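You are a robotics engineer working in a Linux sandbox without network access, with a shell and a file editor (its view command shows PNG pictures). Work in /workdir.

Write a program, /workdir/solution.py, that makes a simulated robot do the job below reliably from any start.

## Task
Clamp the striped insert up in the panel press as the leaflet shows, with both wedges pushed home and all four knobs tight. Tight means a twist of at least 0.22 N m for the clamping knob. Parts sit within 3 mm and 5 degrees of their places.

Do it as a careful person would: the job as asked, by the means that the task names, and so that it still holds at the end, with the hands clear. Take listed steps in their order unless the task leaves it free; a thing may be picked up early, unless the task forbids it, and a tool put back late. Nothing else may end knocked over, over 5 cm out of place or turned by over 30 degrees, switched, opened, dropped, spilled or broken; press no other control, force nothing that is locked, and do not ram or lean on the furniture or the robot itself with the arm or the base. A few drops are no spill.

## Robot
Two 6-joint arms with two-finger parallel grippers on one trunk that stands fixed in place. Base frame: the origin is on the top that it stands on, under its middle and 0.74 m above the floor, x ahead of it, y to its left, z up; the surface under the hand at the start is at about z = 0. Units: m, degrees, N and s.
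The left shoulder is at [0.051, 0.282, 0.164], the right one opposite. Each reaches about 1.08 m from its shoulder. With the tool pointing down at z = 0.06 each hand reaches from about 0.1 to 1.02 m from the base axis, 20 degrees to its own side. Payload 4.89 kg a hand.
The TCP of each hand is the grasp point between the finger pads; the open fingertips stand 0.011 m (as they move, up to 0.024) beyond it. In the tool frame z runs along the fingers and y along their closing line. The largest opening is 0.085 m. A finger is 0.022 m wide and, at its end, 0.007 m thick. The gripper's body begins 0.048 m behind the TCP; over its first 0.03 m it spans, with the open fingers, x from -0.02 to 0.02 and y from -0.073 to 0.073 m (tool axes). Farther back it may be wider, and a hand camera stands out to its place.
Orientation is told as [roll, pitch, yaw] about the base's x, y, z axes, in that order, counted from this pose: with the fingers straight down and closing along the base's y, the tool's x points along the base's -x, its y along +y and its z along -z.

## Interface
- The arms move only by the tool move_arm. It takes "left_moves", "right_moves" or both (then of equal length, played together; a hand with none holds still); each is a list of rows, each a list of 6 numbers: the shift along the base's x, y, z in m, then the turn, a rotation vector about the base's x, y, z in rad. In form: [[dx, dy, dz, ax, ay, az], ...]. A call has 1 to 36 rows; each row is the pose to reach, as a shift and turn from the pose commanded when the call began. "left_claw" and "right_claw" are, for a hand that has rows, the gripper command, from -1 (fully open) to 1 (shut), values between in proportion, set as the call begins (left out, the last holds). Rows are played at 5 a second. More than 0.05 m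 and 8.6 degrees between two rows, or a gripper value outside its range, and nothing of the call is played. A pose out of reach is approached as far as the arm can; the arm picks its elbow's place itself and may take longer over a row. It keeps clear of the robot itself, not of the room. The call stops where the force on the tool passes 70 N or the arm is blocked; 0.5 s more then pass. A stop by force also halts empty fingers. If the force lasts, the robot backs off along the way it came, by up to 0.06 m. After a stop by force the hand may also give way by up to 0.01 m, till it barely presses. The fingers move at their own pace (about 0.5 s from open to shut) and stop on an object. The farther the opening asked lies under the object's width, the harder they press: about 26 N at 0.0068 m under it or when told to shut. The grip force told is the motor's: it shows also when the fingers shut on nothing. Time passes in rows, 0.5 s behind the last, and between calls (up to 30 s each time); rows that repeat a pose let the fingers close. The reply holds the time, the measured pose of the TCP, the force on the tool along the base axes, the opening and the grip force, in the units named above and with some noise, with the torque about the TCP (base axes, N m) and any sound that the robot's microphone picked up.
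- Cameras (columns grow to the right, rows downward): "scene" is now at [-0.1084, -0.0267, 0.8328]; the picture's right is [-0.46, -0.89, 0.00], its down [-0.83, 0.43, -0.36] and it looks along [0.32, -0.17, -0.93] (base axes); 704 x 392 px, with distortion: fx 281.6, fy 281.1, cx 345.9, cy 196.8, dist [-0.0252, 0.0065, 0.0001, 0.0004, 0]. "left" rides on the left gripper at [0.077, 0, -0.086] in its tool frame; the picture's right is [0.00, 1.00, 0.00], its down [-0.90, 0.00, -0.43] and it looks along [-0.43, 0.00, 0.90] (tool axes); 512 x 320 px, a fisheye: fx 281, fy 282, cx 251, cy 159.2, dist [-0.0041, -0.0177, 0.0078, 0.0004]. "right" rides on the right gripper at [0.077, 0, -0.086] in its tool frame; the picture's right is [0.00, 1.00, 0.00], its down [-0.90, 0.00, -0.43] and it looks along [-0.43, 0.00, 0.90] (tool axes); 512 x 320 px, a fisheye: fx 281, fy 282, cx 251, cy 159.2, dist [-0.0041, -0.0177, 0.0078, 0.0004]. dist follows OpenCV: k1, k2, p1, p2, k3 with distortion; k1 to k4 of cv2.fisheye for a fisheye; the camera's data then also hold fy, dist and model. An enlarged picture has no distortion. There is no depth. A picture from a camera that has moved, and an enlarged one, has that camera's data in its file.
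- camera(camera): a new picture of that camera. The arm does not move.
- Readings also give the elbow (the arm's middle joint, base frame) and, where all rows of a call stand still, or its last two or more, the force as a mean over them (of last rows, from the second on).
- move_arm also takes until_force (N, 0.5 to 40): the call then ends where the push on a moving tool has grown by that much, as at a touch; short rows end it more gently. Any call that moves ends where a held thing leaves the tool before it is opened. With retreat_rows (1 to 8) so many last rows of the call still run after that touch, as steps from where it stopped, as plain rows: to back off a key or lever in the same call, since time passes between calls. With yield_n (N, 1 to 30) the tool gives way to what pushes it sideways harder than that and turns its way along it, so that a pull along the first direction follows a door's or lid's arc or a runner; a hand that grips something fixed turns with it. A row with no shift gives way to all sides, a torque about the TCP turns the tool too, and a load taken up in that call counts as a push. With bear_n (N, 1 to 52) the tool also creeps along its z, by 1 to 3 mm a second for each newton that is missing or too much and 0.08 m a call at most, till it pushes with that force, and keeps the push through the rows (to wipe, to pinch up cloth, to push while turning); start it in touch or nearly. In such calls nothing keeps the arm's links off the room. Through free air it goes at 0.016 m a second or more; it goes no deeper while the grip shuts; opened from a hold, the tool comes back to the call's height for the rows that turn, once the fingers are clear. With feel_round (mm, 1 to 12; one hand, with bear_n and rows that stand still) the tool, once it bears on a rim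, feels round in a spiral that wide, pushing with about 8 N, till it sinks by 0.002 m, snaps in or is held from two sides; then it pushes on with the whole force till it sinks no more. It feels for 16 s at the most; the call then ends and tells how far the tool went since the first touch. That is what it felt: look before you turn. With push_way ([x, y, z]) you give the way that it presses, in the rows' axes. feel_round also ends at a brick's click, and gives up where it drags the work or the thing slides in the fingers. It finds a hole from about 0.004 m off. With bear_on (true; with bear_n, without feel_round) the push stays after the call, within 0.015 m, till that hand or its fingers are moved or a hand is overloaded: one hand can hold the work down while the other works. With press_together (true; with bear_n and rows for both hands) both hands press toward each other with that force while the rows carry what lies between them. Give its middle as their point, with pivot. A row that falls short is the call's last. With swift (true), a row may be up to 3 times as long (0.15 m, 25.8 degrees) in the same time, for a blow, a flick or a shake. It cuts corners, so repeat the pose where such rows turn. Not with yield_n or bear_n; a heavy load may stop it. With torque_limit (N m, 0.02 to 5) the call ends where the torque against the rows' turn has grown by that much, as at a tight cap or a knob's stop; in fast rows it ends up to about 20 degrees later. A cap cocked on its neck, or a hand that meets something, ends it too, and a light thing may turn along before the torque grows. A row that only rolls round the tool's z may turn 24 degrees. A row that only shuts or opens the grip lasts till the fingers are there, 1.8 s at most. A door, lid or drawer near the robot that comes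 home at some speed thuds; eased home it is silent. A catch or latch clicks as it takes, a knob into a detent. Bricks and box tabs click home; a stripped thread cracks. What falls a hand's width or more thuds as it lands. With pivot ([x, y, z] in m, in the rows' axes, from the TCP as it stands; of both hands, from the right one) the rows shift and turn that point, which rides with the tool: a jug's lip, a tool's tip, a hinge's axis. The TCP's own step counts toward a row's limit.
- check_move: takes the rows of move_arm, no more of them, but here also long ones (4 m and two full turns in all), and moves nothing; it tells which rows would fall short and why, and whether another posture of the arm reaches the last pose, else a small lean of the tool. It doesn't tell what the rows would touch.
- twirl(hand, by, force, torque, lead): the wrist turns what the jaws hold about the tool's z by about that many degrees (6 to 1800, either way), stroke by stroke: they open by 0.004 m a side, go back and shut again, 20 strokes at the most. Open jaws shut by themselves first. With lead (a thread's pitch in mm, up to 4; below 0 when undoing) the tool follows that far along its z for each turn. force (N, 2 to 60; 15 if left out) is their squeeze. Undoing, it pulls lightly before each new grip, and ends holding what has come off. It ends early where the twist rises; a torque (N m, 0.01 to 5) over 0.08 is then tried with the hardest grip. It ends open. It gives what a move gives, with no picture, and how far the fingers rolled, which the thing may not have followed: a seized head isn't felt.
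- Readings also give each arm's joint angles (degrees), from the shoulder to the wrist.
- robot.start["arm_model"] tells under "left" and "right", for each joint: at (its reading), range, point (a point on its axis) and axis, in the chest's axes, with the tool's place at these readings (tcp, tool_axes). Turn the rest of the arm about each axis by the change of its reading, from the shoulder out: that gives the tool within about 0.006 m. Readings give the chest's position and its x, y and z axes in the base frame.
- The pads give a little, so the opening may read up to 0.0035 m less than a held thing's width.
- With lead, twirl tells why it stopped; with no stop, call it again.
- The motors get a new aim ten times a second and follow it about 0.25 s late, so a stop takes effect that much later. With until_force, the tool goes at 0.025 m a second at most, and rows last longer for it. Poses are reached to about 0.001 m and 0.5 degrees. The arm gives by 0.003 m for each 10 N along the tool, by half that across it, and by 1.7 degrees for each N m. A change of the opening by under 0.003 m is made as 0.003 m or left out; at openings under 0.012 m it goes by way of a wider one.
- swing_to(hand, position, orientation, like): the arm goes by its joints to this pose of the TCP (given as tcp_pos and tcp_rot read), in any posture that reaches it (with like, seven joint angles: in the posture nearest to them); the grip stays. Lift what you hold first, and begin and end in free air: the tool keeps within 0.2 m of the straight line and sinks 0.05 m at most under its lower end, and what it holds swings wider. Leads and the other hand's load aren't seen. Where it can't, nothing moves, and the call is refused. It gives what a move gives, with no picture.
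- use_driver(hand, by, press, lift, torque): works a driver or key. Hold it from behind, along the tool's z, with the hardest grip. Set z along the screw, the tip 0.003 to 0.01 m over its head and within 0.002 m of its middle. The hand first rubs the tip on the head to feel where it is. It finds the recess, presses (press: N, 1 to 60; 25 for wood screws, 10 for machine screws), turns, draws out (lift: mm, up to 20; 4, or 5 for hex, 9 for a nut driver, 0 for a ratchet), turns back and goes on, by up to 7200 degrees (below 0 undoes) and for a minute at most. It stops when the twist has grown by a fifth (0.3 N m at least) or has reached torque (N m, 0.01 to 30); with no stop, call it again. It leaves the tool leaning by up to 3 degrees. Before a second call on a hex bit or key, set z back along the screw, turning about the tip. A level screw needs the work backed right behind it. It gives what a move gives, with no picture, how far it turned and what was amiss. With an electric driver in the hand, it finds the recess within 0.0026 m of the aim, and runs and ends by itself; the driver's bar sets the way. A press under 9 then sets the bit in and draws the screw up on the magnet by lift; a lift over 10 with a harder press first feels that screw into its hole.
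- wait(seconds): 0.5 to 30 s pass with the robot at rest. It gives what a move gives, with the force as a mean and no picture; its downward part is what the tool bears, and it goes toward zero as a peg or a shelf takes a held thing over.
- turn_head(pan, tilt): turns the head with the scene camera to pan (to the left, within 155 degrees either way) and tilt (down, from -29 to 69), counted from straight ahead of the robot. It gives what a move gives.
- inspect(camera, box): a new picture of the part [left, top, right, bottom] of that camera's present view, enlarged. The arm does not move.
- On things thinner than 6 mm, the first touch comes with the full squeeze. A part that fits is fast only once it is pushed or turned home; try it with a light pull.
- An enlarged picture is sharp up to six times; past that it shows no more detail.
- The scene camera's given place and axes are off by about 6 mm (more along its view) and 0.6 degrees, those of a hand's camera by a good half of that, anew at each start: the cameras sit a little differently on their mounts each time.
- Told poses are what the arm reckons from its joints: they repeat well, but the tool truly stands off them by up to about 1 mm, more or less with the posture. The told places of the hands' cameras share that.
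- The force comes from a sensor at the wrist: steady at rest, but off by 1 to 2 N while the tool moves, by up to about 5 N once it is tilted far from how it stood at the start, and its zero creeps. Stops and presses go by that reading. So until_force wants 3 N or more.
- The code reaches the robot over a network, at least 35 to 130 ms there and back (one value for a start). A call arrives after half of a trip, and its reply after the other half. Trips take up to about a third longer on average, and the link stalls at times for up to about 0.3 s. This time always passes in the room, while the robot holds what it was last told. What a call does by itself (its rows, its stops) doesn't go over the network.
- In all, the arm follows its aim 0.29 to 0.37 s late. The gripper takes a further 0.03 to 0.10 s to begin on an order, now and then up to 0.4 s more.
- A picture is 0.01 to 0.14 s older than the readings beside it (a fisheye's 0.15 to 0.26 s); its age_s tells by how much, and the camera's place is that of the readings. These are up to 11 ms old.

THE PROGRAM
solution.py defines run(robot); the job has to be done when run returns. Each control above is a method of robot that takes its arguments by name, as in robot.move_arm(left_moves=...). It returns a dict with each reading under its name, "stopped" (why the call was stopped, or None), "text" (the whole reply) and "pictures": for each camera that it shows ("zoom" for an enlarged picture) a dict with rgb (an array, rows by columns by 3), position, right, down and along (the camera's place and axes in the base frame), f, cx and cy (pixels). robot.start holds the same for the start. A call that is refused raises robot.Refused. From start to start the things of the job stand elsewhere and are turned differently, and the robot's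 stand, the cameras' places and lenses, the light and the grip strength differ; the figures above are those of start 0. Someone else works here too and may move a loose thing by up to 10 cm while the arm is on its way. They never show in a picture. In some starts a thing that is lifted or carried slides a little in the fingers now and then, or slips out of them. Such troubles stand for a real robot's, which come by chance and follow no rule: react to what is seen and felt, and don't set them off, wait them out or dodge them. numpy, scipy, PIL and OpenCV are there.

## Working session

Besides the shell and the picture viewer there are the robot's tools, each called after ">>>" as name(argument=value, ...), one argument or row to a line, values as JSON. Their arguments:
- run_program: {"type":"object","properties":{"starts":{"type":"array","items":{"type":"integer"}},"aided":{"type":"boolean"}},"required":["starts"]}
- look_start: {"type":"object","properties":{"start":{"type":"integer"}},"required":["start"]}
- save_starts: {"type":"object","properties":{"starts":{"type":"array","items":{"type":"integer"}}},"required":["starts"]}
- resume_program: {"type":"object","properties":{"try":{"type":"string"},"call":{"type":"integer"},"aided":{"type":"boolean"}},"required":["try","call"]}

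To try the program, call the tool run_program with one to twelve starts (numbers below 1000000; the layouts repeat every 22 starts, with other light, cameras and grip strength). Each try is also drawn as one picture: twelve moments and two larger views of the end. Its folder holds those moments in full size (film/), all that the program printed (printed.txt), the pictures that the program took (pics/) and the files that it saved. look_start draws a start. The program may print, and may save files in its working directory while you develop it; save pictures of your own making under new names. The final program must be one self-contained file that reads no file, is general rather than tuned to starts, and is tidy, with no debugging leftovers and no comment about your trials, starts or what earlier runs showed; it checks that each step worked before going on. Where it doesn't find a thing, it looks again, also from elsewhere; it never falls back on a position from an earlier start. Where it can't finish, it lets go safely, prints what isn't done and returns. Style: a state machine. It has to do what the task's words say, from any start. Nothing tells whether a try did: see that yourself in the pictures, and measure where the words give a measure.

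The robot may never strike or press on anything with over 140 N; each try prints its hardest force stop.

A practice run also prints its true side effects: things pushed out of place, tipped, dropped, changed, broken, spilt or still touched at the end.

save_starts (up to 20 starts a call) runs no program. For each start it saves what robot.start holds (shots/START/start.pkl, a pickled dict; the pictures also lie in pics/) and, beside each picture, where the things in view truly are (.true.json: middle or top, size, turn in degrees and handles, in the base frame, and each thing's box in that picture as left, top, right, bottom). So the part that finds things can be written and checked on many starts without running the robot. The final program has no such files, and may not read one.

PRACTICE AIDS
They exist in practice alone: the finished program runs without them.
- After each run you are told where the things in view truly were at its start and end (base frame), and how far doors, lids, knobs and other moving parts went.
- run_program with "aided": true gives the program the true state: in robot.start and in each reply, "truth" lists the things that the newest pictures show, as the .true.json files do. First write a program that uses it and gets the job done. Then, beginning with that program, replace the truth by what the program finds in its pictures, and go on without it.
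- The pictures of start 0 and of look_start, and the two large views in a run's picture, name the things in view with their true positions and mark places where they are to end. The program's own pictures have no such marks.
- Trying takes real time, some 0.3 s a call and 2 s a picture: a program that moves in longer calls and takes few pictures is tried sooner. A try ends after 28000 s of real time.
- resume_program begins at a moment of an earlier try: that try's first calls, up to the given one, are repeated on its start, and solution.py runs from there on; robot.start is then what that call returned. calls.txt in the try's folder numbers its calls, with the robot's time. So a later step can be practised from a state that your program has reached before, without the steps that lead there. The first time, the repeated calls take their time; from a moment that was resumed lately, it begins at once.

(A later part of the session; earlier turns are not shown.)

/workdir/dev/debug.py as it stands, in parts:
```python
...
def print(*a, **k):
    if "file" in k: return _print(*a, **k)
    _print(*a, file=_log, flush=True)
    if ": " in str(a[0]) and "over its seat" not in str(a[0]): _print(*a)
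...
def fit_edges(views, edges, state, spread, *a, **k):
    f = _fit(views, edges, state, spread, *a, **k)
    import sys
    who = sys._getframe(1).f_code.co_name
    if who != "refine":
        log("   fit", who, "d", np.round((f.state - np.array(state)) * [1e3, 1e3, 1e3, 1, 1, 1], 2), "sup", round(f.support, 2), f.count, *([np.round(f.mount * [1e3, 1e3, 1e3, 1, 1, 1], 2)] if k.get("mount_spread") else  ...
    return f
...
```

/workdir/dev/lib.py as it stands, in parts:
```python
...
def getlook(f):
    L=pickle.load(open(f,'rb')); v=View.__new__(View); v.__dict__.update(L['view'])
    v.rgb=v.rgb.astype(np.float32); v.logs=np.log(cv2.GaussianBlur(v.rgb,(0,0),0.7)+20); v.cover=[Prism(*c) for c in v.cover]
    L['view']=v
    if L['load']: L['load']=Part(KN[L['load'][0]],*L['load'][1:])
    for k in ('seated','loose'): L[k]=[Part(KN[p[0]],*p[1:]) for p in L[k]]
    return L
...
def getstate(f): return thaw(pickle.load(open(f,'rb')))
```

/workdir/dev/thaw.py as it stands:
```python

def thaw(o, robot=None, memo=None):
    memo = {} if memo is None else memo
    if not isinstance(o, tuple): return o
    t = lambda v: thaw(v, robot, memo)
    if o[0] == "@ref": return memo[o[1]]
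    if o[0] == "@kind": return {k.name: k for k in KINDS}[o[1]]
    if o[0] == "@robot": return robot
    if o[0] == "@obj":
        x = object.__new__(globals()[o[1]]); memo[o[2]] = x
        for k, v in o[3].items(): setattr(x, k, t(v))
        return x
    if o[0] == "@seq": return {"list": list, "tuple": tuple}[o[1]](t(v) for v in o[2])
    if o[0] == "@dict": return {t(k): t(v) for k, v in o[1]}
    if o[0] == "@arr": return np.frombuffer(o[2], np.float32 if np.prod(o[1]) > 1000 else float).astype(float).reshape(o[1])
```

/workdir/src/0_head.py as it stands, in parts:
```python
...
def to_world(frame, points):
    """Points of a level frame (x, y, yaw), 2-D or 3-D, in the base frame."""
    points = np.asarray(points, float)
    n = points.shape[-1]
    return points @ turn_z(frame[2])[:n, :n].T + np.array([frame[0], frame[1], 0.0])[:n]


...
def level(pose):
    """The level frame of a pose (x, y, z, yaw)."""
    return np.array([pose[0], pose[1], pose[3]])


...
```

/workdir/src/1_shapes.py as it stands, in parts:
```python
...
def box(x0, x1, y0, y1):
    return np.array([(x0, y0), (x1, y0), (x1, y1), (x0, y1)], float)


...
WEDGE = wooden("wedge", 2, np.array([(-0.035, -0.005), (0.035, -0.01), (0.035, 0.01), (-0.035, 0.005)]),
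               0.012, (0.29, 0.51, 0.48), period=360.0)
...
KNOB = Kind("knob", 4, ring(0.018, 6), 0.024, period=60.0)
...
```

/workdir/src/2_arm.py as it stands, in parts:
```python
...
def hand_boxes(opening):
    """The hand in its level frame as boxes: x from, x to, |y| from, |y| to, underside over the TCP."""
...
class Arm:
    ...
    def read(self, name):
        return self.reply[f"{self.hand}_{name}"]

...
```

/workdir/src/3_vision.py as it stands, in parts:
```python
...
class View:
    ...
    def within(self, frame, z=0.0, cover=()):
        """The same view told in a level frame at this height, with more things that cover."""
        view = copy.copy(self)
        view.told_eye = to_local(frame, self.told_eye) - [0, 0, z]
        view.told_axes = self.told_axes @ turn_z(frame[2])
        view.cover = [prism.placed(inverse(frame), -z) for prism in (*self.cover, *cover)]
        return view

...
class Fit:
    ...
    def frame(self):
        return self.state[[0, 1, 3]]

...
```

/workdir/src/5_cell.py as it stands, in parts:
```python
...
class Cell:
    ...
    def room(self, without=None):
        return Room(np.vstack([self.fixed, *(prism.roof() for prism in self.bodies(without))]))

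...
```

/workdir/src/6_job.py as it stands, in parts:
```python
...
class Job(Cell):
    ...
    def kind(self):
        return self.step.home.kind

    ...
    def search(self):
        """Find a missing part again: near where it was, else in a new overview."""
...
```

```bash
cd /workdir && grep ">>\|sweep\|refused\|visit" runs/016_start4/log.txt | cut -c1-150 | awk 'NR<=48'; echo ...; grep -n "caught\|TOP\|seen\|sweep" runs/016_start4/log.txt | cut -c1-120
```

```text
sweep 214.9829882108515 -105.01701178914851 [  0.0988  -0.1311   0.1041 214.5   ]
   >> touch z 104.1 yaw [-0.1, 0.1, -145.5] F [0.9 1.1 0. ] T [-0.11, 0.04, 0.03] w 0.0361 t 726.0
   >> press z 104.0 yaw [-0.1, 0.0, -145.5] F [-0.6 -0.8  5.9] T [-0.23, 0.1, 0.03] w 0.0361 t 727.1
   >> roll -20 z 103.9 yaw [0.0, -0.2, -165.1] F [-0.5  0.5  3.7] T [-0.11, 0.06, 0.02] w 0.0361 t 728.4
   >> pull z 105.8 yaw [0.0, -0.1, -165.1] F [ 0.   1.  -0.3] T [-0.17, 0.01, 0.02] w 0.0361 t 729.6
   >> back z 104.1 yaw [-0.1, 0.1, -165.1] F [3.6 2.9 1.6] T [-0.12, 0.04, 0.0] w 0.0361 t 730.7
   >> roll -20 z 104.1 yaw [-0.2, 0.0, 174.9] F [2.7 4.1 1.2] T [-0.18, -0.13, 0.05] w 0.0361 t 732.0
   >> pull z 104.1 yaw [-0.1, 0.1, 174.8] F [ 3.9  6.3 -6.1] T [-0.05, -0.02, 0.03] w 0.0361 t 733.2
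   >> back z 104.1 yaw [-0.1, 0.1, 174.8] F [1.8 2.7 3.9] T [-0.08, -0.01, 0.01] w 0.0361 t 734.3
   >> caught after 40
   >> roll -280 z 103.2 yaw [0.1, -0.2, -104.7] F [ 3.6 -0.3  3.3] T [-0.15, 0.15, 0.01] w 0.0361 t 738.7
   >> roll 320 z 101.6 yaw [0.1, -0.3, -144.6] F [ 0.3  0.5 -0.4] T [-0.1, 0.07, 0.03] w 0.0444 t 743.3
   >> shut z 101.8 yaw [0.1, -0.2, -144.7] F [0.9 0.  0.6] T [-0.14, 0.06, 0.03] w 0.0352 t 744.3
   >> roll -320 z 100.9 yaw [0.1, -0.3, -105.1] F [ 6.4  1.1 -0.3] T [-0.1, 0.11, 0.05] w 0.0352 t 747.8
   >> roll 320 z 100.3 yaw [0.2, -0.2, -144.7] F [ 0.4  0.5 -0.3] T [-0.11, 0.06, 0.01] w 0.044 t 752.7
   >> shut z 100.4 yaw [0.1, -0.1, -144.8] F [0.6 0.1 0.4] T [-0.11, 0.04, 0.01] w 0.0356 t 753.8
   >> roll -320 z 99.5 yaw [0.1, -0.3, -104.8] F [ 3.7 -2.4  0.4] T [-0.28, 0.07, 0.04] w 0.0356 t 757.7
   >> roll 320 z 100.1 yaw [0.2, -0.2, -144.7] F [ 0.6  0.4 -0.1] T [-0.11, 0.09, 0.01] w 0.044 t 762.6
   >> shut z 100.3 yaw [0.2, -0.1, -144.7] F [ 0.  -0.4  2.5] T [-0.13, 0.08, 0.01] w 0.0361 t 764.3
   >> roll -320 z 99.0 yaw [0.2, -0.3, -104.7] F [ 5.7 -4.   2.5] T [-0.09, 0.21, 0.05] w 0.0361 t 767.7
   >> roll 320 z 98.8 yaw [0.1, -0.4, -144.8] F [ 0.4  0.8 -0.3] T [-0.15, 0.06, 0.02] w 0.0449 t 772.7
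   >> shut z 98.9 yaw [0.0, -0.2, -144.9] F [ 0.7  0.4 -0.1] T [-0.16, -0.01, 0.0] w 0.0352 t 774.3
   >> roll -220 z 98.0 yaw [0.1, -0.8, -5.6] F [ 9.7  3.6 -0.7] T [-0.17, -0.14, 0.06] w 0.0352 t 777.8
   >> TOP 62.0 z 110.2 yaw [0.0, -0.3, -5.2] F [0.3 0.9 0.8] T [-0.15, 0.05, 0.04] w 0.0 t 784.1
   >> seen [ -0.1043  -0.0602   0.0628 -24.4741   0.       0.    ]
sweep 188.90638536703005 -131.09361463296995 [  0.3078  -0.1301   0.1041 188.8   ]
   >> touch z 104.1 yaw [0.2, 0.1, -171.2] F [ 3.5  0.9 -1.4] T [-0.11, 0.04, 0.04] w 0.0361 t 816.8
   >> press z 104.1 yaw [0.1, 0.2, -171.2] F [ 3.8  1.4 -0.8] T [-0.31, 0.02, 0.03] w 0.0361 t 817.9
   >> roll -20 z 104.0 yaw [0.0, 0.4, 169.0] F [3.4 1.7 1.5] T [-0.43, 0.08, 0.08] w 0.0361 t 819.1
   >> pull z 104.1 yaw [-0.1, 0.5, 168.9] F [ 5.3  1.6 -6.9] T [-0.29, -0.04, -0.01] w 0.0361 t 820.4
   >> back z 104.1 yaw [-0.1, 0.5, 168.9] F [ 1.8 -0.1  4.1] T [-0.19, 0.02, 0.03] w 0.0361 t 821.4
   >> caught after 20
   >> roll -300 z 103.2 yaw [0.0, 0.2, -131.2] F [3.5 0.1 1.1] T [-0.05, 0.05, 0.05] w 0.0361 t 824.9
   >> roll 320 z 102.1 yaw [-0.2, 0.2, -170.9] F [ 0.2  0.5 -0.7] T [-0.09, 0.05, 0.02] w 0.0444 t 829.8
   >> shut z 102.2 yaw [-0.2, 0.2, -171.1] F [ 0.9 -1.3 -0.1] T [-0.14, 0.04, 0.03] w 0.0352 t 831.5
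   >> roll -320 z 101.0 yaw [-0.1, -0.2, -131.3] F [ 3.5 -2.8 -0.3] T [-0.04, 0.14, 0.04] w 0.0352 t 835.0
   >> roll 320 z 101.8 yaw [-0.4, 0.0, -170.9] F [ 0.2  0.9 -0.6] T [-0.14, 0.03, 0.02] w 0.0436 t 839.9
   >> shut z 101.1 yaw [-0.4, 0.0, -171.0] F [ 0.3  0.6 -0.9] T [-0.13, 0.06, 0.03] w 0.0356 t 841.6
   >> roll -320 z 100.1 yaw [-0.3, -0.2, -131.2] F [ 3.1 -2.1 -0.9] T [-0.13, 0.03, 0.05] w 0.0356 t 845.8
   >> roll 320 z 99.9 yaw [-0.2, 0.0, -170.9] F [ 0.   0.7 -0.7] T [-0.13, 0.01, 0.02] w 0.0444 t 850.8
   >> shut z 99.9 yaw [-0.1, 0.0, -171.0] F [ 0.3  0.5 -0.3] T [-0.18, 0.04, 0.05] w 0.0361 t 851.9
   >> roll -320 z 99.3 yaw [-0.1, 0.0, -131.4] F [ 3.6 -3.1 -0.6] T [-0.1, 0.1, 0.05] w 0.0361 t 855.4
   >> roll 320 z 98.8 yaw [-0.2, 0.0, -171.0] F [-0.2  0.8 -0.7] T [-0.14, 0.0, 0.02] w 0.0444 t 860.3
   >> shut z 99.0 yaw [0.0, 0.0, -171.1] F [ 1.6 -1.2 -0.9] T [-0.19, -0.03, 0.06] w 0.0352 t 862.0
   >> roll -220 z 98.5 yaw [-0.1, -0.2, -31.4] F [ 5.9  0.8 -0.8] T [-0.2, -0.16, 0.05] w 0.0352 t 864.7
   >> TOP 62.4 z 110.6 yaw [-0.4, 0.3, -31.1] F [0.3 0.8 0.3] T [-0.14, 0.07, 0.03] w 0.0 t 871.0
   >> seen [ 0.1037 -0.06    0.0634 11.1223  0.      0.    ]
sweep 185.56057646276093 168.06057646276093 [  0.099   -0.0103   0.103  187.9   ]
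...
25:sweep 214.9829882108515 -105.01701178914851 [  0.0988  -0.1311   0.1041 214.5   ]
41:   >> caught after 40
76:   >> TOP 62.0 z 110.2 yaw [0.0, -0.3, -5.2] F [0.3 0.9 0.8] T [-0.15, 0.05, 0.04] w 0.0 t 784.1
81:   >> seen [ -0.1043  -0.0602   0.0628 -24.4741   0.       0.    ]
106:sweep 188.90638536703005 -131.09361463296995 [  0.3078  -0.1301   0.1041 188.8   ]
116:   >> caught after 20
151:   >> TOP 62.4 z 110.6 yaw [-0.4, 0.3, -31.1] F [0.3 0.8 0.3] T [-0.14, 0.07, 0.03] w 0.0 t 871.0
156:   >> seen [ 0.1037 -0.06    0.0634 11.1223  0.      0.    ]
181:sweep 185.56057646276093 168.06057646276093 [  0.099   -0.0103   0.103  187.9   ]
191:   >> caught after 20
791:   >> TOP 62.1 z 110.3 yaw [-0.3, 0.1, 175.4] F [0.3 0.6 0. ] T [-0.09, 0.07, 0.02] w 0.0 t 1279.9
796:   >> seen [-0.1037  0.06    0.0634  9.7976  0.      0.    ]
820:sweep 202.55665389820513 -117.44334610179487 [  0.3082  -0.0102   0.1036 202.4   ]
830:   >> caught after 20
865:   >> TOP 62.5 z 110.7 yaw [0.3, 0.4, -17.5] F [ 0.6  0.3 -0.1] T [-0.04, 0.08, 0.04] w 0.0 t 1360.7
870:   >> seen [ 0.1037  0.0601  0.0631 19.0881  0.      0.    ]
```

```bash
cd /workdir && sed -n '/== visit/,$p' runs/016_start4/log.txt | grep ">>\|visit\|stopped" | sed 's/the commanded pose.*//; s/.*stopped in/   STOP/' | cut -c1-135 | python3 -c "
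import sys,re
for l in sys.stdin:
    m=re.search(r'>> (.*?) z (\S+) yaw \[.*, (\S+)\] F \[(.*?)\] T \[(.*?)\] w (\S+)',l)
    print(f'{m[1]:9s} z {m[2]} yaw {m[3]} Fz {m[4].split()[2]} Tz {m[5].split()[2]}' if m else l.rstrip()[:120])
" | grep -v "^shut" | head -130
```

```text
== visit (1, -1) call 913
roll -30  z 98.3 yaw 159.1 Fz -0.7 Tz 0.04
roll -30  z 98.2 yaw 129.2 Fz -0.4 Tz 0.06
roll -30  z 98.1 yaw 99.1 Fz -0.6 Tz 0.02
roll -30  z 98.0 yaw 69.0 Fz -0.5 Tz 0.07
roll -30  z 97.9 yaw 39.2 Fz -0.3 Tz 0.08
roll -30  z 97.8 yaw 8.9 Fz -0.6 Tz 0.04
roll -30  z 97.6 yaw -21.1 Fz -0.2 Tz 0.08
roll -30  z 97.5 yaw -50.9 Fz -0.7 Tz 0.06
roll -30  z 97.4 yaw -80.9 Fz -0.4 Tz 0.06
roll -30  z 97.3 yaw -110.9 Fz -0.6 Tz 0.07
roll -20  z 97.2 yaw -131.0 Fz -0.6 Tz 0.05
roll 320  z 96.9 yaw -170.9 Fz -0.6 Tz 0.03
roll -30  z 96.9 yaw 158.8 Fz -0.5 Tz 0.04
roll -30  z 96.6 yaw 129.0 Fz -0.5 Tz 0.05
roll -30  z 96.5 yaw 99.1 Fz -0.8 Tz 0.03
roll -30  z 96.5 yaw 69.2 Fz -0.6 Tz 0.05
roll -30  z 96.4 yaw 39.0 Fz -1. Tz 0.08
roll -30  z 96.3 yaw 9.1 Fz -0.8 Tz 0.17
   STOP row 8 (right hand): the torque grew by the amount asked;
roll -30  z 96.3 yaw -15.8 Fz -0.8 Tz -0.21
   >> turned 524.7
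wait      z 96.3 yaw -15.2 Fz 0.5 Tz -0.12
== visit (-1, -1) call 942
roll -30  z 98.0 yaw -174.2 Fz -0.6 Tz 0.06
roll -30  z 97.9 yaw 155.8 Fz -0.8 Tz 0.1
roll -30  z 97.8 yaw 125.8 Fz -1. Tz 0.11
roll -30  z 97.6 yaw 95.7 Fz -0.5 Tz 0.09
roll -30  z 97.6 yaw 65.8 Fz -0.7 Tz 0.12
roll -30  z 97.5 yaw 35.9 Fz -0.6 Tz 0.1
roll -30  z 97.4 yaw 5.7 Fz -0.8 Tz 0.12
roll -30  z 97.1 yaw -24.2 Fz -0.6 Tz 0.12
roll -30  z 97.0 yaw -54.4 Fz -0.4 Tz 0.17
roll -30  z 97.0 yaw -84.1 Fz -0.5 Tz 0.19
roll -20  z 96.9 yaw -104.1 Fz -0.9 Tz 0.21
roll 320  z 96.9 yaw -144.1 Fz -1. Tz 0.01
roll -30  z 96.9 yaw -174.0 Fz 0.1 Tz 0.15
   STOP row 8 (right hand): the torque grew by the amount asked;
roll -30  z 96.7 yaw 156.7 Fz -0.9 Tz 0.01
   >> turned 378.9
wait      z 96.7 yaw 156.8 Fz -0.1 Tz -0.16
== visit (1, 1) call 966
roll -30  z 97.7 yaw 173.1 Fz -0.3 Tz 0.06
roll -30  z 97.6 yaw 142.8 Fz -0.1 Tz 0.07
roll -30  z 97.5 yaw 112.8 Fz -0.5 Tz 0.05
roll -30  z 97.3 yaw 83.0 Fz -0.3 Tz 0.05
roll -30  z 97.2 yaw 53.0 Fz -0.3 Tz 0.07
roll -30  z 97.3 yaw 23.1 Fz -0.5 Tz 0.05
roll -30  z 97.2 yaw -6.8 Fz -0.4 Tz 0.06
roll -30  z 97.1 yaw -37.1 Fz -0.6 Tz 0.06
roll -30  z 97.0 yaw -67.0 Fz -0.5 Tz 0.07
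roll -30  z 96.9 yaw -96.9 Fz -0.6 Tz 0.02
roll -20  z 96.9 yaw -117.0 Fz -0.9 Tz 0.06
roll 320  z 96.4 yaw -156.9 Fz -0.8 Tz 0.03
roll -30  z 96.4 yaw 173.1 Fz -0.9 Tz 0.05
roll -30  z 96.2 yaw 143.1 Fz -0.4 Tz 0.05
roll -30  z 96.1 yaw 112.8 Fz -0.7 Tz 0.06
roll -30  z 96.0 yaw 83.2 Fz -0.5 Tz 0.05
roll -30  z 95.9 yaw 52.9 Fz -0.4 Tz 0.07
roll -30  z 95.8 yaw 23.2 Fz -0.8 Tz 0.16
   STOP row 6 (right hand): the torque grew by the amount asked;
roll -30  z 95.8 yaw 4.5 Fz -1. Tz -0.15
   >> turned 518.2
wait      z 95.8 yaw 4.9 Fz -0.4 Tz -0.05
== visit (-1, 1) call 994
roll -18  z 96.5 yaw 168.8 Fz -0.4 Tz 0.06
roll 18   z 96.3 yaw -173.7 Fz -1. Tz 0.02
roll -18  z 96.3 yaw 168.5 Fz -0.6 Tz 0.07
roll 18   z 96.6 yaw -173.9 Fz -1.1 Tz 0.04
roll -18  z 96.8 yaw 168.7 Fz -0.5 Tz 0.09
roll 18   z 96.7 yaw -174.0 Fz -1.1 Tz 0.02
roll -18  z 96.8 yaw 168.7 Fz 1.9 Tz 0.1
roll 18   z 95.8 yaw -173.8 Fz -0.9 Tz 0.02
roll -18  z 96.0 yaw 168.8 Fz -1.2 Tz 0.07
roll 18   z 95.8 yaw -173.9 Fz -0.8 Tz 0.02
roll -18  z 96.1 yaw 168.6 Fz -1.1 Tz 0.11
roll 18   z 96.1 yaw -174.0 Fz -0.8 Tz 0.02
roll -18  z 96.4 yaw 168.8 Fz -0.9 Tz 0.08
roll 18   z 96.6 yaw -173.7 Fz -1.3 Tz 0.03
roll -18  z 96.7 yaw 169.0 Fz 0.4 Tz 0.12
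roll 18   z 95.5 yaw -173.7 Fz -0.9 Tz 0.02
roll -18  z 95.7 yaw 168.7 Fz -1.1 Tz 0.09
roll 18   z 95.6 yaw -173.8 Fz -0.8 Tz 0.04
roll -18  z 95.8 yaw 168.9 Fz -1.2 Tz 0.11
roll 18   z 95.8 yaw -173.8 Fz -1.2 Tz 0.01
roll -18  z 96.1 yaw 168.8 Fz -1. Tz 0.11
roll 18   z 96.0 yaw -174.0 Fz -1.2 Tz 0.01
roll -18  z 96.3 yaw 168.6 Fz 1.7 Tz 0.13
roll 18   z 95.0 yaw -173.9 Fz -1. Tz 0.01
roll -18  z 95.3 yaw 168.7 Fz -1. Tz 0.14
roll 18   z 95.2 yaw -173.9 Fz -1.1 Tz 0.03
roll -18  z 95.4 yaw 169.0 Fz -1.5 Tz 0.16
roll 18   z 95.3 yaw -173.9 Fz -0.9 Tz 0.01
roll -18  z 95.6 yaw 168.9 Fz -0.3 Tz 0.19
roll 18   z 95.1 yaw -173.8 Fz -1.2 Tz 0.02
roll -18  z 95.3 yaw 168.8 Fz -1.4 Tz 0.2
roll 18   z 95.2 yaw -173.7 Fz -0.9 Tz 0.02
roll -18  z 95.2 yaw 168.9 Fz 0.6 Tz 0.19
roll 18   z 95.1 yaw -173.7 Fz -1.2 Tz 0.02
roll -18  z 95.3 yaw 169.0 Fz -0.2 Tz 0.17
roll 18   z 95.2 yaw -173.9 Fz -0.7 Tz -0.01
roll -18  z 95.5 yaw 168.8 Fz 0.2 Tz 0.17
roll 18   z 95.4 yaw -173.9 Fz -1.2 Tz 0.03
roll -18  z 95.2 yaw 169.1 Fz 1. Tz 0.16
roll 18   z 95.2 yaw -173.9 Fz -1.3 Tz 0.02
   STOP row 5 (right hand): the torque grew by the amount asked;
roll -18  z 95.2 yaw 169.3 Fz -0.8 Tz -0.23
   >> turned 362.9999999999997
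wait      z 95.2 yaw 169.5 Fz -1. Tz -0.02
== visit (1, -1) call 1083
   STOP row 3 (right hand): the torque grew by the amount asked;
roll -100 z 96.3 yaw -173.3 Fz -0.8 Tz -0.45
   >> turned 2.6000000000000227
wait      z 96.3 yaw -172.5 Fz -0.9 Tz 0.04
== visit (-1, -1) call 1091
   STOP row 6 (right hand): the torque grew by the amount asked;
roll -100 z 97.3 yaw -163.5 Fz -1.1 Tz -0.07
   >> turned 19.19999999999996
wait      z 97.3 yaw -163.1 Fz 0.9 Tz -0.18
== visit (1, 1) call 1099
   STOP row 2 (right hand): the torque grew by the amount asked;
roll -100 z 95.6 yaw -158.2 Fz -0.5 Tz -0.38
   >> turned 1.299999999999983
wait      z 95.6 yaw -157.5 Fz 1.1 Tz -0.25
== visit (-1, 1) call 1107
   STOP row 3 (right hand): the torque grew by the amount asked;
roll -18  z 95.7 yaw -175.3 Fz -1.2 Tz -0.19
   >> turned 1.8000000000000114
wait      z 95.7 yaw -175.0 Fz -1.3 Tz 0.01
```

```bash
cd /workdir
grep -i -c "sound\|heard\|crack" runs/016_start4/log.txt; awk '/== drive_wedge/{f=1} /== approach caul/{f=0} f' runs/015_start0/log.txt | grep -v "pick\|carry\|check \[" | cut -c1-170 | grep -v "fit_held" | head -80
```

```text
0
== drive_wedge wedge call 279 t 492 cpu 37
   # 281 l 7 [  0.2213  -0.2201   0.0717 -90.1259] 0.0  err [-0.   0.2 -0.2] [-0.2, 0.0] F [-0.4 -1.   1.2] w 0.0 
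   # 282 l 5 [  0.2213  -0.2201   0.0517 -90.1259]  {'until_force': 6.0} err [ 0.3 -0.   0.2] [-0.2, 0.0] F [ 0.2 -0.7  0.4] w 0.0 
   # 283 l 18 [  0.2214  -0.1851   0.0517 -90.1259]  {'until_force': 10.0} err [ 0.5 -0.7 -0.5] [-0.2, 0.0] F [-0.9 -0.6  0.2] w 0.0 
   # 284 l 3 [  0.2214  -0.1824   0.0517 -90.1259]  {'until_force': 10.0} err [ 0.6 -0.1 -0.4] [-0.2, 0.0] F [ 0.1 -0.8  0. ] w 0.0 
   # 285 l 1 [  0.2214  -0.1875   0.0517 -90.1259]   err [ 0.3 -0.1 -0.5] [-0.2, 0.0] F [ 0.3 -0.2  0.5] w 0.0 
   # 286 l 7 [  0.2214  -0.1875   0.115  -90.1259]   err [ 0.5 -0.  -0.6] [-0.2, 0.0] F [-0.2 -0.3  0. ] w 0.0 
== check wedge call 286 t 504 cpu 37
   # 287 inspect {'camera': 'left', 'box': [203, 0, 304, 164]}
   fit press_in d [-0.25  0.11  0.   -0.02  0.    0.  ] sup 0.86 106
   fit inspect_seat d [-0.05 -0.06 -0.29  0.11  0.43  0.  ] sup 1.0 58
== approach wedge call 287 t 504 cpu 37
   # 289 l 28 [  0.5463   0.2152   0.1082 -90.    ] 0.085  err [ 0.2 -0.3 -0.3] [-0.1, 0.1] F [ 0.2 -0.6  0.5] w 0.085 
   # 290 inspect {'camera': 'left', 'box': [218, 47, 399, 222]}
== draw_clear wedge call 290 t 511 cpu 38
   # 292 l 9 [  0.5465   0.215    0.0482 -90.    ] 0.085  err [-0.1 -0.4 -0.8] [-0.1, 0.1] F [ 0.  -0.7  0.5] w 0.085 
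   # 293 l 9 [  0.5465   0.215    0.0212 -90.    ]  {'until_force': 6.0} err [ 0.4 -0.1  2.4] [0.1, 0.1] F [-0.7 -0.2  2.1] w 0.085 stopped in row 9 (left hand): the forc
   # 294 l 26 [  0.5007   0.2388   0.0236 -90.2   ]  {'bear_n': 8.0} err [ 1.  -1.1 -0.7] [0.8, 0.0] F [ 2.8 -1.8  7.4] w 0.0854 
   # 295 l 9 [  0.5017   0.2377   0.115  -90.3   ]   err [-1.9  0.8 -2.9] [-0.7, 0.0] F [ 0.2 -0.4  0. ] w 0.085 
== approach wedge call 295 t 525 cpu 38
   # 297 l 20 [  0.5532   0.2169   0.1124 -72.3162] 0.0334  err [ 0.5 -0.2 -0.6] [-0.2, 0.1] F [-0.4 -0.2  0.6] w 0.0331 
   # 298 inspect {'camera': 'left', 'box': [156, 13, 349, 196]}
   # 300 l 7 [  0.5524   0.2167   0.0624 -72.4905] 0.0334  err [ 0.   0.  -0.5] [-0.2, 0.1] F [-0.6 -0.5  0.5] w 0.0331 
   # 301 l 9 [  0.5524   0.2167   0.0274 -72.4905]  {'until_force': 6.0} err [ 0.3 -0.1 -0.7] [-0.3, 0.1] F [ 0.5 -0.9  1. ] w 0.0331 
   # 302 l 3 [  0.5524   0.2167   0.0274 -72.4905] 0.0  err [ 0.3 -0.1 -0.7] [-0.2, 0.1] F [ 0.5 -0.8  0.9] w 0.0199 
   # 303 l 4 [  0.5524   0.2167   0.0474 -72.4905]   err [ 0.6 -0.1  0. ] [-0.2, 0.1] F [-0.1 -0.5  0.2] w 0.0199 
   # 304 inspect {'camera': 'left', 'box': [160, 15, 345, 248]}
   # 306 l 36 [ 0.3197  0.1     0.0667 43.9135]   err [ 0.3 -0.1 -0.5] [-0.3, -0.2] F [0.6 0.  0.3] w 0.0199 
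   # 307 l 22 [ 0.2198  0.0499  0.0765 93.8476]   err [0.4 0.4 0.1] [-0.4, -0.1] F [ 0.3 -0.8  0.3] w 0.0199 
== seat wedge call 307 t 551 cpu 39
   # 308 inspect {'camera': 'left', 'box': [165, 18, 340, 248]}
   fit press_in d [ 0.06  0.47  0.   -0.01  0.    0.  ] sup 0.84 115
   # 309 l 3 [ 0.22    0.0501  0.0708 93.8736]   err [ 0.2  0.3 -0.5] [-0.4, -0.1] F [ 0.2 -1.3 -0.2] w 0.0199 
   # 310 inspect {'camera': 'left', 'box': [178, 30, 327, 248]}
   fit press_in d [-0.01  0.6   0.   -0.03  0.    0.  ] sup 0.68 110
   # 311 l 3 [ 0.2199  0.0504  0.0687 93.8558]   err [ 0.4 -0.1 -0.4] [-0.4, -0.1] F [ 0.1 -0.8  0.6] w 0.0199 
   # 312 l 7 [ 0.2196  0.0504  0.0487 93.8558]  {'until_force': 6.0} err [0.8 0.5 0.8] [-0.4, 0.0] F [-0.3  0.4  4.2] w 0.0199 
wedge: -1.2 mm over its seat
   # 313 l 3 [ 0.2196  0.0504  0.0487 93.8558] 0.0254  err [0.8 0.3 0. ] [-0.3, 0.0] F [ 0.3 -0.6  1.5] w 0.0257 
   # 314 l 7 [ 0.2196  0.0504  0.115  93.8558]   err [ 0.1  0.9 -1. ] [-0.4, -0.1] F [-0.1 -0.7  0.3] w 0.0257 
== drive_wedge wedge call 314 t 560 cpu 39
   # 316 l 7 [ 0.222   0.0785  0.0717 89.8741] 0.0  err [ 0.2 -0.8  0.6] [0.1, 0.1] F [-0.4 -0.1  1.1] w 0.0 
   # 317 l 6 [ 0.222   0.0785  0.0517 89.8741]  {'until_force': 6.0} err [ 0.  -0.  -0.2] [0.2, 0.1] F [ 0.5 -0.1  0.7] w 0.0 
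   # 318 l 18 [ 0.2219  0.0435  0.0517 89.8741]  {'until_force': 10.0} err [-0.1  0.2 -0. ] [0.2, 0.1] F [-0.4 -0.1  0.1] w 0.0 
   # 319 l 3 [ 0.2219  0.0413  0.0517 89.8741]  {'until_force': 10.0} err [0.3 0.2 0.1] [0.2, 0.1] F [0.2 0.2 0.2] w 0.0 
   # 320 l 1 [ 0.2219  0.0465  0.0517 89.8741]   err [ 0.2  0.1 -0. ] [0.2, 0.1] F [-0.3 -0.6  0.1] w 0.0 
   # 321 l 7 [ 0.2219  0.0465  0.115  89.8741]   err [ 0.2 -0.   0. ] [0.2, 0.1] F [-0.1 -1.1 -1. ] w 0.0 
== check wedge call 321 t 572 cpu 39
   # 322 inspect {'camera': 'left', 'box': [200, 0, 299, 163]}
   fit press_in d [ 0.01  0.13  0.   -0.    0.    0.  ] sup 0.87 103
   fit inspect_seat d [ 0.06 -0.7  -0.37  0.02  0.57  0.  ] sup 1.0 58
== drive_wedge wedge call 322 t 572 cpu 39
   # 324 l 13 [ 0.2157 -0.0572  0.0717 89.8741] 0.0  err [ 0.  -0.1  0.1] [0.2, 0.1] F [-0.4 -0.5  0.8] w 0.0 
   # 325 l 5 [ 0.2157 -0.0572  0.0517 89.8741]  {'until_force': 6.0} err [ 0.  -0.   0.6] [0.2, 0.1] F [ 0.5 -0.4  0.9] w 0.0 
   # 326 l 3 [ 0.2157 -0.0525  0.0517 89.8741]  {'until_force': 10.0} err [ 0.2 -0.   0.4] [0.2, 0.1] F [-0.6 -1.   1. ] w 0.0 
   # 327 l 3 [ 0.2157 -0.0504  0.0517 89.8741]  {'until_force': 10.0} err [ 0.1 -0.2  0.4] [0.2, 0.1] F [-0.4 -0.8  0.9] w 0.0 
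   # 328 l 1 [ 0.2157 -0.0556  0.0517 89.8741]   err [ 0.  -0.3  0.4] [0.2, 0.1] F [ 0.3 -1.   0.3] w 0.0 
   # 329 l 7 [ 0.2157 -0.0556  0.115  89.8741]   err [-0.2  0.1 -0.4] [0.2, 0.1] F [ 0.1 -0.2 -0.5] w 0.0 
== check wedge call 329 t 583 cpu 39
   # 330 inspect {'camera': 'left', 'box': [198, 144, 280, 270]}
   fit press_in d [-0.12  0.3   0.   -0.01  0.    0.  ] sup 1.0 32
   fit inspect_seat d [ 0.03 -0.16 -0.04 -0.02 -0.25  0.  ] sup 0.95 22
check: the wedge doesn't show
```

```bash
cd /workdir && ls runs/015_start17/state* | sort -t_ -k3 -n | tail -5; cat > dev/t_room.py <<'E'
import sys; sys.path.insert(0,'/workdir/dev')
exec(open('/workdir/dev/lib.py').read())
def plot_room(job, name, centre, half=0.2, poses=(), px=700):
    im=np.full((px,px,3),255,np.uint8)
    def P(p): p=np.asarray(p)[...,:2]; return np.rint(np.stack([(centre[1]-p[...,1]),(centre[0]-p[...,0])],-1)/(2*half)*px+px/2).astype(np.int32)
    pts=job.room().points
    for p in pts[np.argsort(pts[:,2])]:
        c=cv2.applyColorMap(np.uint8([[min(255,p[2]*1000)]]),cv2.COLORMAP_JET)[0,0][::-1]
        cv2.circle(im,tuple(P(p).tolist()),1,c.tolist(),-1)
    for pose,op in poses:
        for row in hand_boxes(op):
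            for f in (np.array,mirrored): cv2.polylines(im,[P(to_world(level(pose),f(box(*row[:4]))))],True,(0,0,0),1)
    Image.fromarray(im).save(name)
if __name__=='__main__':
    job=getstate(sys.argv[1]); print(job.press,[ (p.kind.name,p.frame) for p in job.loose if p.kind is WEDGE])
    w=max((p for p in job.loose if p.kind is WEDGE),key=lambda p:p.frame[0])
    plot_room(job,'/tmp/room.png',w.frame[:2]-[.05,0])
E
python3 dev/t_room.py $(ls runs/015_start17/state* | sort -t_ -k3 -n | tail -1)
```

```text
runs/015_start17/state_249_search.pkl
runs/015_start17/state_252_approach.pkl
runs/015_start17/state_252_recover.pkl
runs/015_start17/state_255_search.pkl
runs/015_start17/state_258_approach.pkl
[ 0.3042 -0.1199  0.0696] [('wedge', array([  0.5924,   0.1562, 206.6104]))]
```

View /tmp/room.png

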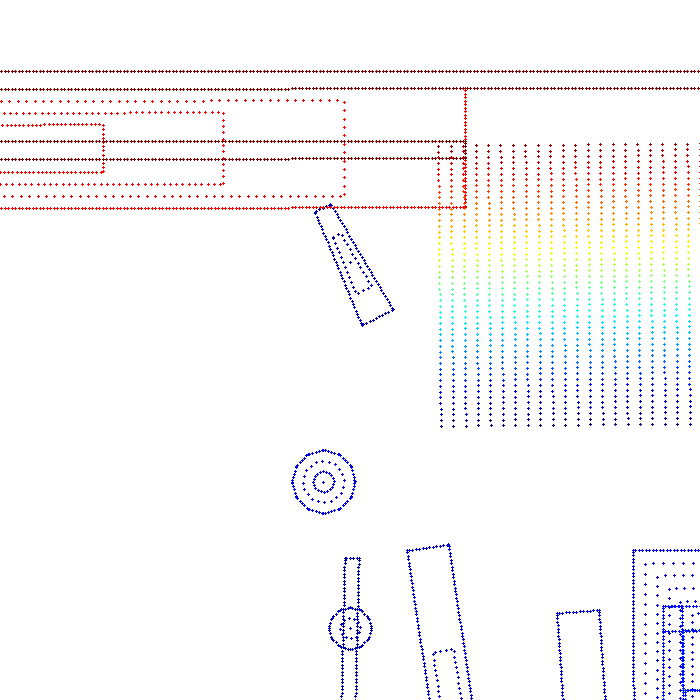

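```bash
cd /workdir && cat > dev/t_round.py <<'E'
exec(open('/workdir/dev/lib.py').read())
import re
for run in ['015_start0','015_start2','015_start4','016_start4']:
    prior=None
    for f in sorted(glob.glob(f'/workdir/runs/{run}/look_*.pkl'),key=lambda f:int(re.search(r'look_(\d+)',f)[1])):
        L=getlook(f); ld=L['load']
        if ld is None or ld.kind.tint is not None: prior=None; continue
        if prior is None: prior=ld; print(); print(run,ld.kind.name,end=': ')
        v=L['view'].within(level(L['pose']),L['pose'][2])
        a=fit_edges([v],ld.kind.edges,prior.state,[.003,.0007,.003,8.*(ld.kind is KNOB),0,0])
        b=fit_edges([v],ld.kind.edges,prior.state,[.003,.0007,0,8.*(ld.kind is KNOB),0,0])
        print(np.round((a.state-prior.state)[:3]*1e3,1),round(a.support,2),np.round((b.state-prior.state)[:2]*1e3,1),round(b.support,2),end=' | ')
E
python3 dev/t_round.py | cut -c1-190; grep -h "over its seat" runs/015_start{0,2,4}/log.txt | grep "washer" | tr '\n' ' '
```

```text
015_start0 washer: [-0.8 -0.4  0.7] 1.0 [-0.2 -0.3] 1.0 | [-0.3 -0.4  0.2] 0.94 [-0.2 -0.4] 0.93 | [-0.4 -0.3  0.3] 0.91 [-0.1 -0.3] 0.87 | 
015_start0 washer: [-0.8 -0.5  0.6] 1.0 [-0.4 -0.4] 0.96 | [-0.7 -0.5  0.5] 0.87 [-0.3 -0.5] 0.81 | [-0.6 -0.5  0.3] 0.9 [-0.4 -0.5] 0.88 | 
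015_start0 washer: [-1.3 -0.4  0.4] 1.0 [-0.9 -0.4] 1.0 | [-1.  -0.4  0.2] 0.98 [-0.9 -0.4] 0.96 | [-1.  -0.4  0.2] 0.88 [-0.9 -0.4] 0.84 | 
015_start0 washer: [-0.9 -0.4  0.3] 1.0 [-0.7 -0.4] 1.0 | [-0.7 -0.5  0.1] 0.96 [-0.7 -0.5] 0.96 | [-0.7 -0.4  0.1] 0.98 [-0.6 -0.4] 0.96 | 
015_start0 knob: [-1.6 -0.3  1.3] 0.92 [-0.6 -0.4] 0.67 | [-1.3 -0.4  0.7] 0.76 [-0.7 -0.4] 0.75 | [-2.1 -0.4  1.9] 0.75 [-0.7 -0.4] 0.71 | 
015_start0 knob: [-1.3 -0.4  0.8] 0.76 [-0.6 -0.4] 0.68 | [-1.6 -0.4  1.6] 0.77 [-0.5 -0.5] 0.72 | [-2.  -0.4  2.1] 0.72 [-0.5 -0.4] 0.72 | 
015_start0 knob: [-1.1 -0.4  1.6] 0.9 [ 0.1 -0.4] 0.84 | [-1.9 -0.4  2.6] 0.77 [-0.  -0.4] 0.74 | [-1.5 -0.4  2.2] 0.78 [ 0.1 -0.4] 0.73 | 
015_start0 knob: [-1.3 -0.1  2.1] 0.8 [ 0.2 -0.1] 0.69 | [-1.1 -0.1  1.9] 0.77 [ 0.2 -0.1] 0.84 | [-1.1 -0.   1.9] 0.73 [ 0.2 -0. ] 0.74 | 
015_start2 washer: [-0.5  0.3  1.2] 1.0 [0.4 0.2] 0.83 | [0.  0.3 0.6] 0.8 [0.5 0.2] 0.83 | [-0.   0.3  0.6] 0.85 [0.5 0.2] 0.72 | 
015_start2 washer: [-1.5  0.2  0.8] 1.0 [-0.8  0.1] 0.88 | [-1.3  0.2  0.7] 0.82 [-0.7  0.2] 0.73 | [-1.1  0.2  0.4] 0.84 [-0.8  0.2] 0.76 | 
015_start2 washer: [-0.8  0.2  0.7] 1.0 [-0.3  0.1] 0.92 | [-0.6  0.1  0.7] 0.84 [-0.1  0.1] 0.77 | [-0.7  0.2  0.8] 0.92 [-0.1  0.1] 0.73 | 
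015_start2 washer: [-0.6  0.3  1.3] 1.0 [0.4 0.1] 0.75 | [-0.1  0.2  0.5] 0.85 [0.3 0.2] 0.85 | [-0.2  0.3  0.7] 0.79 [0.3 0.2] 0.75 | 
015_start2 knob: [-0.6  0.2  1.6] 0.77 [0.7 0.1] 0.61 | [-0.3  0.2  1.2] 0.74 [0.6 0.2] 0.66 | [-0.6  0.2  1.7] 0.82 [0.6 0.2] 0.64 | 
015_start2 knob: [-0.6  0.3  1.1] 0.72 [0.3 0.2] 0.64 | [-1.8  0.2  3. ] 0.72 [0.3 0.2] 0.66 | [-1.6  0.2  2.7] 0.77 [0.4 0.2] 0.62 | 
015_start2 knob: [-1.3  0.2  1.8] 0.9 [0.1 0.1] 0.57 | [-0.7  0.2  0.9] 0.74 [0.  0.1] 0.66 | [-1.7  0.2  2.4] 0.75 [0.1 0.1] 0.6 | 
015_start2 knob: [-2.1  0.2  2. ] 0.78 [-0.6  0.2] 0.75 | [-2.5  0.2  2.6] 0.78 [-0.6  0.2] 0.65 | [-1.8  0.2  1.8] 0.8 [-0.6  0.2] 0.65 | 
015_start4 washer: [-0.8 -0.   1.2] 0.98 [ 0.1 -0.2] 0.74 | [-0.5 -0.   0.8] 0.98 [0.1 0.1] 0.74 | [-0.5 -0.   0.8] 0.92 [0.2 0.1] 0.68 | 
015_start4 washer: [-0.8 -0.   1.6] 1.0 [ 0.2 -0. ] 0.54 | [-0.4  0.   1.1] 0.96 [0.4 0.2] 0.7 | [-0.4 -0.   1. ] 0.87 [0.4 0.2] 0.55 | 
015_start4 washer: [-0.4  0.   1.5] 1.0 [0.6 0. ] 0.54 | [-0.3 -0.1  1.4] 1.0 [0.7 0. ] 0.62 | [-0.2 -0.1  1.3] 0.98 [0.7 0.1] 0.58 | 
015_start4 washer: [-0.4  0.1  1.2] 1.0 [ 0.5 -0.1] 0.72 | [0.1 0.2 0.5] 0.87 [0.6 0.3] 0.77 | [0.2 0.2 0.4] 0.85 [0.5 0.2] 0.75 | 
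015_start4 knob: [-1.1 -0.   2.3] 0.79 [ 0.7 -0. ] 0.6 | [-0.5 -0.   1.6] 0.86 [ 0.8 -0.2] 0.66 | [-0.5 -0.   1.7] 0.84 [ 0.8 -0.1] 0.6 | 
015_start4 knob: [-1.1 -0.   2.2] 0.81 [ 0.6 -0.2] 0.6 | [-1.1  0.   2.2] 0.8 [ 0.6 -0.1] 0.65 | [-1.   0.   2.1] 0.8 [0.6 0. ] 0.62 | 
015_start4 knob: [-1.2  0.1  2.5] 0.8 [ 0.8 -0.2] 0.61 | [-1.2  0.   2.5] 0.8 [0.6 0.1] 0.6 | [-1.3  0.1  2.6] 0.76 [ 0.7 -0.1] 0.55 | 
015_start4 knob: [-1.3  0.1  1.9] 0.89 [0.4 0.2] 0.7 | [-1.4  0.   2.1] 0.81 [ 0.3 -0.2] 0.6 | [-1.6  0.   2.2] 0.8 [ 0.6 -0. ] 0.48 | 
016_start4 knob: [-1.5 -0.   2.1] 0.82 [ 0.1 -0. ] 0.64 | [-1.8  0.   2.5] 0.78 [ 0.1 -0. ] 0.66 | [-1.7  0.   2.4] 0.76 [0.1 0. ] 0.62 | 
016_start4 knob: [-0.7 -0.1  1.8] 0.84 [ 0.6 -0. ] 0.56 | [-0.8  0.   1.9] 0.8 [0.7 0.1] 0.66 | [-1.   0.   2.2] 0.78 [0.7 0.1] 0.65 | 
016_start4 knob: [-1.9  0.1  2.1] 0.84 [-0.3 -0. ] 0.61 | [-1.4  0.1  1.4] 0.94 [-0.3 -0. ] 0.64 | [-1.7  0.1  1.8] 0.74 [-0.3  0.1] 0.65 | 
016_start4 knob: [-1.   0.2  2.4] 0.83 [1.1 0.3] 0.72 | [-0.1  0.1  1.2] 0.89 [0.8 0. ] 0.68 | [-0.4  0.1  1.6] 0.84 [0.8 0.1] 0.6 | 
washer: 2.3 mm over its seat washer: 2.5 mm over its seat washer: 11.1 mm over its seat washer: 4.0 mm over its seat after wiggle washer: 10.1 mm over its seat washer: 3.2 mm over its seat after wiggle washer: 1.9 mm over its seat washer: 10.1 mm over its seat washer: 2.6 mm over its seat after wiggle washer: 3.9 mm over its seat washer: 1.1 mm over its seat washer: 4.1 mm over its seat washer: 3.9 mm over its seat washer: 3.5 mm over its seat washer: 1.4 mm over its seat 
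```

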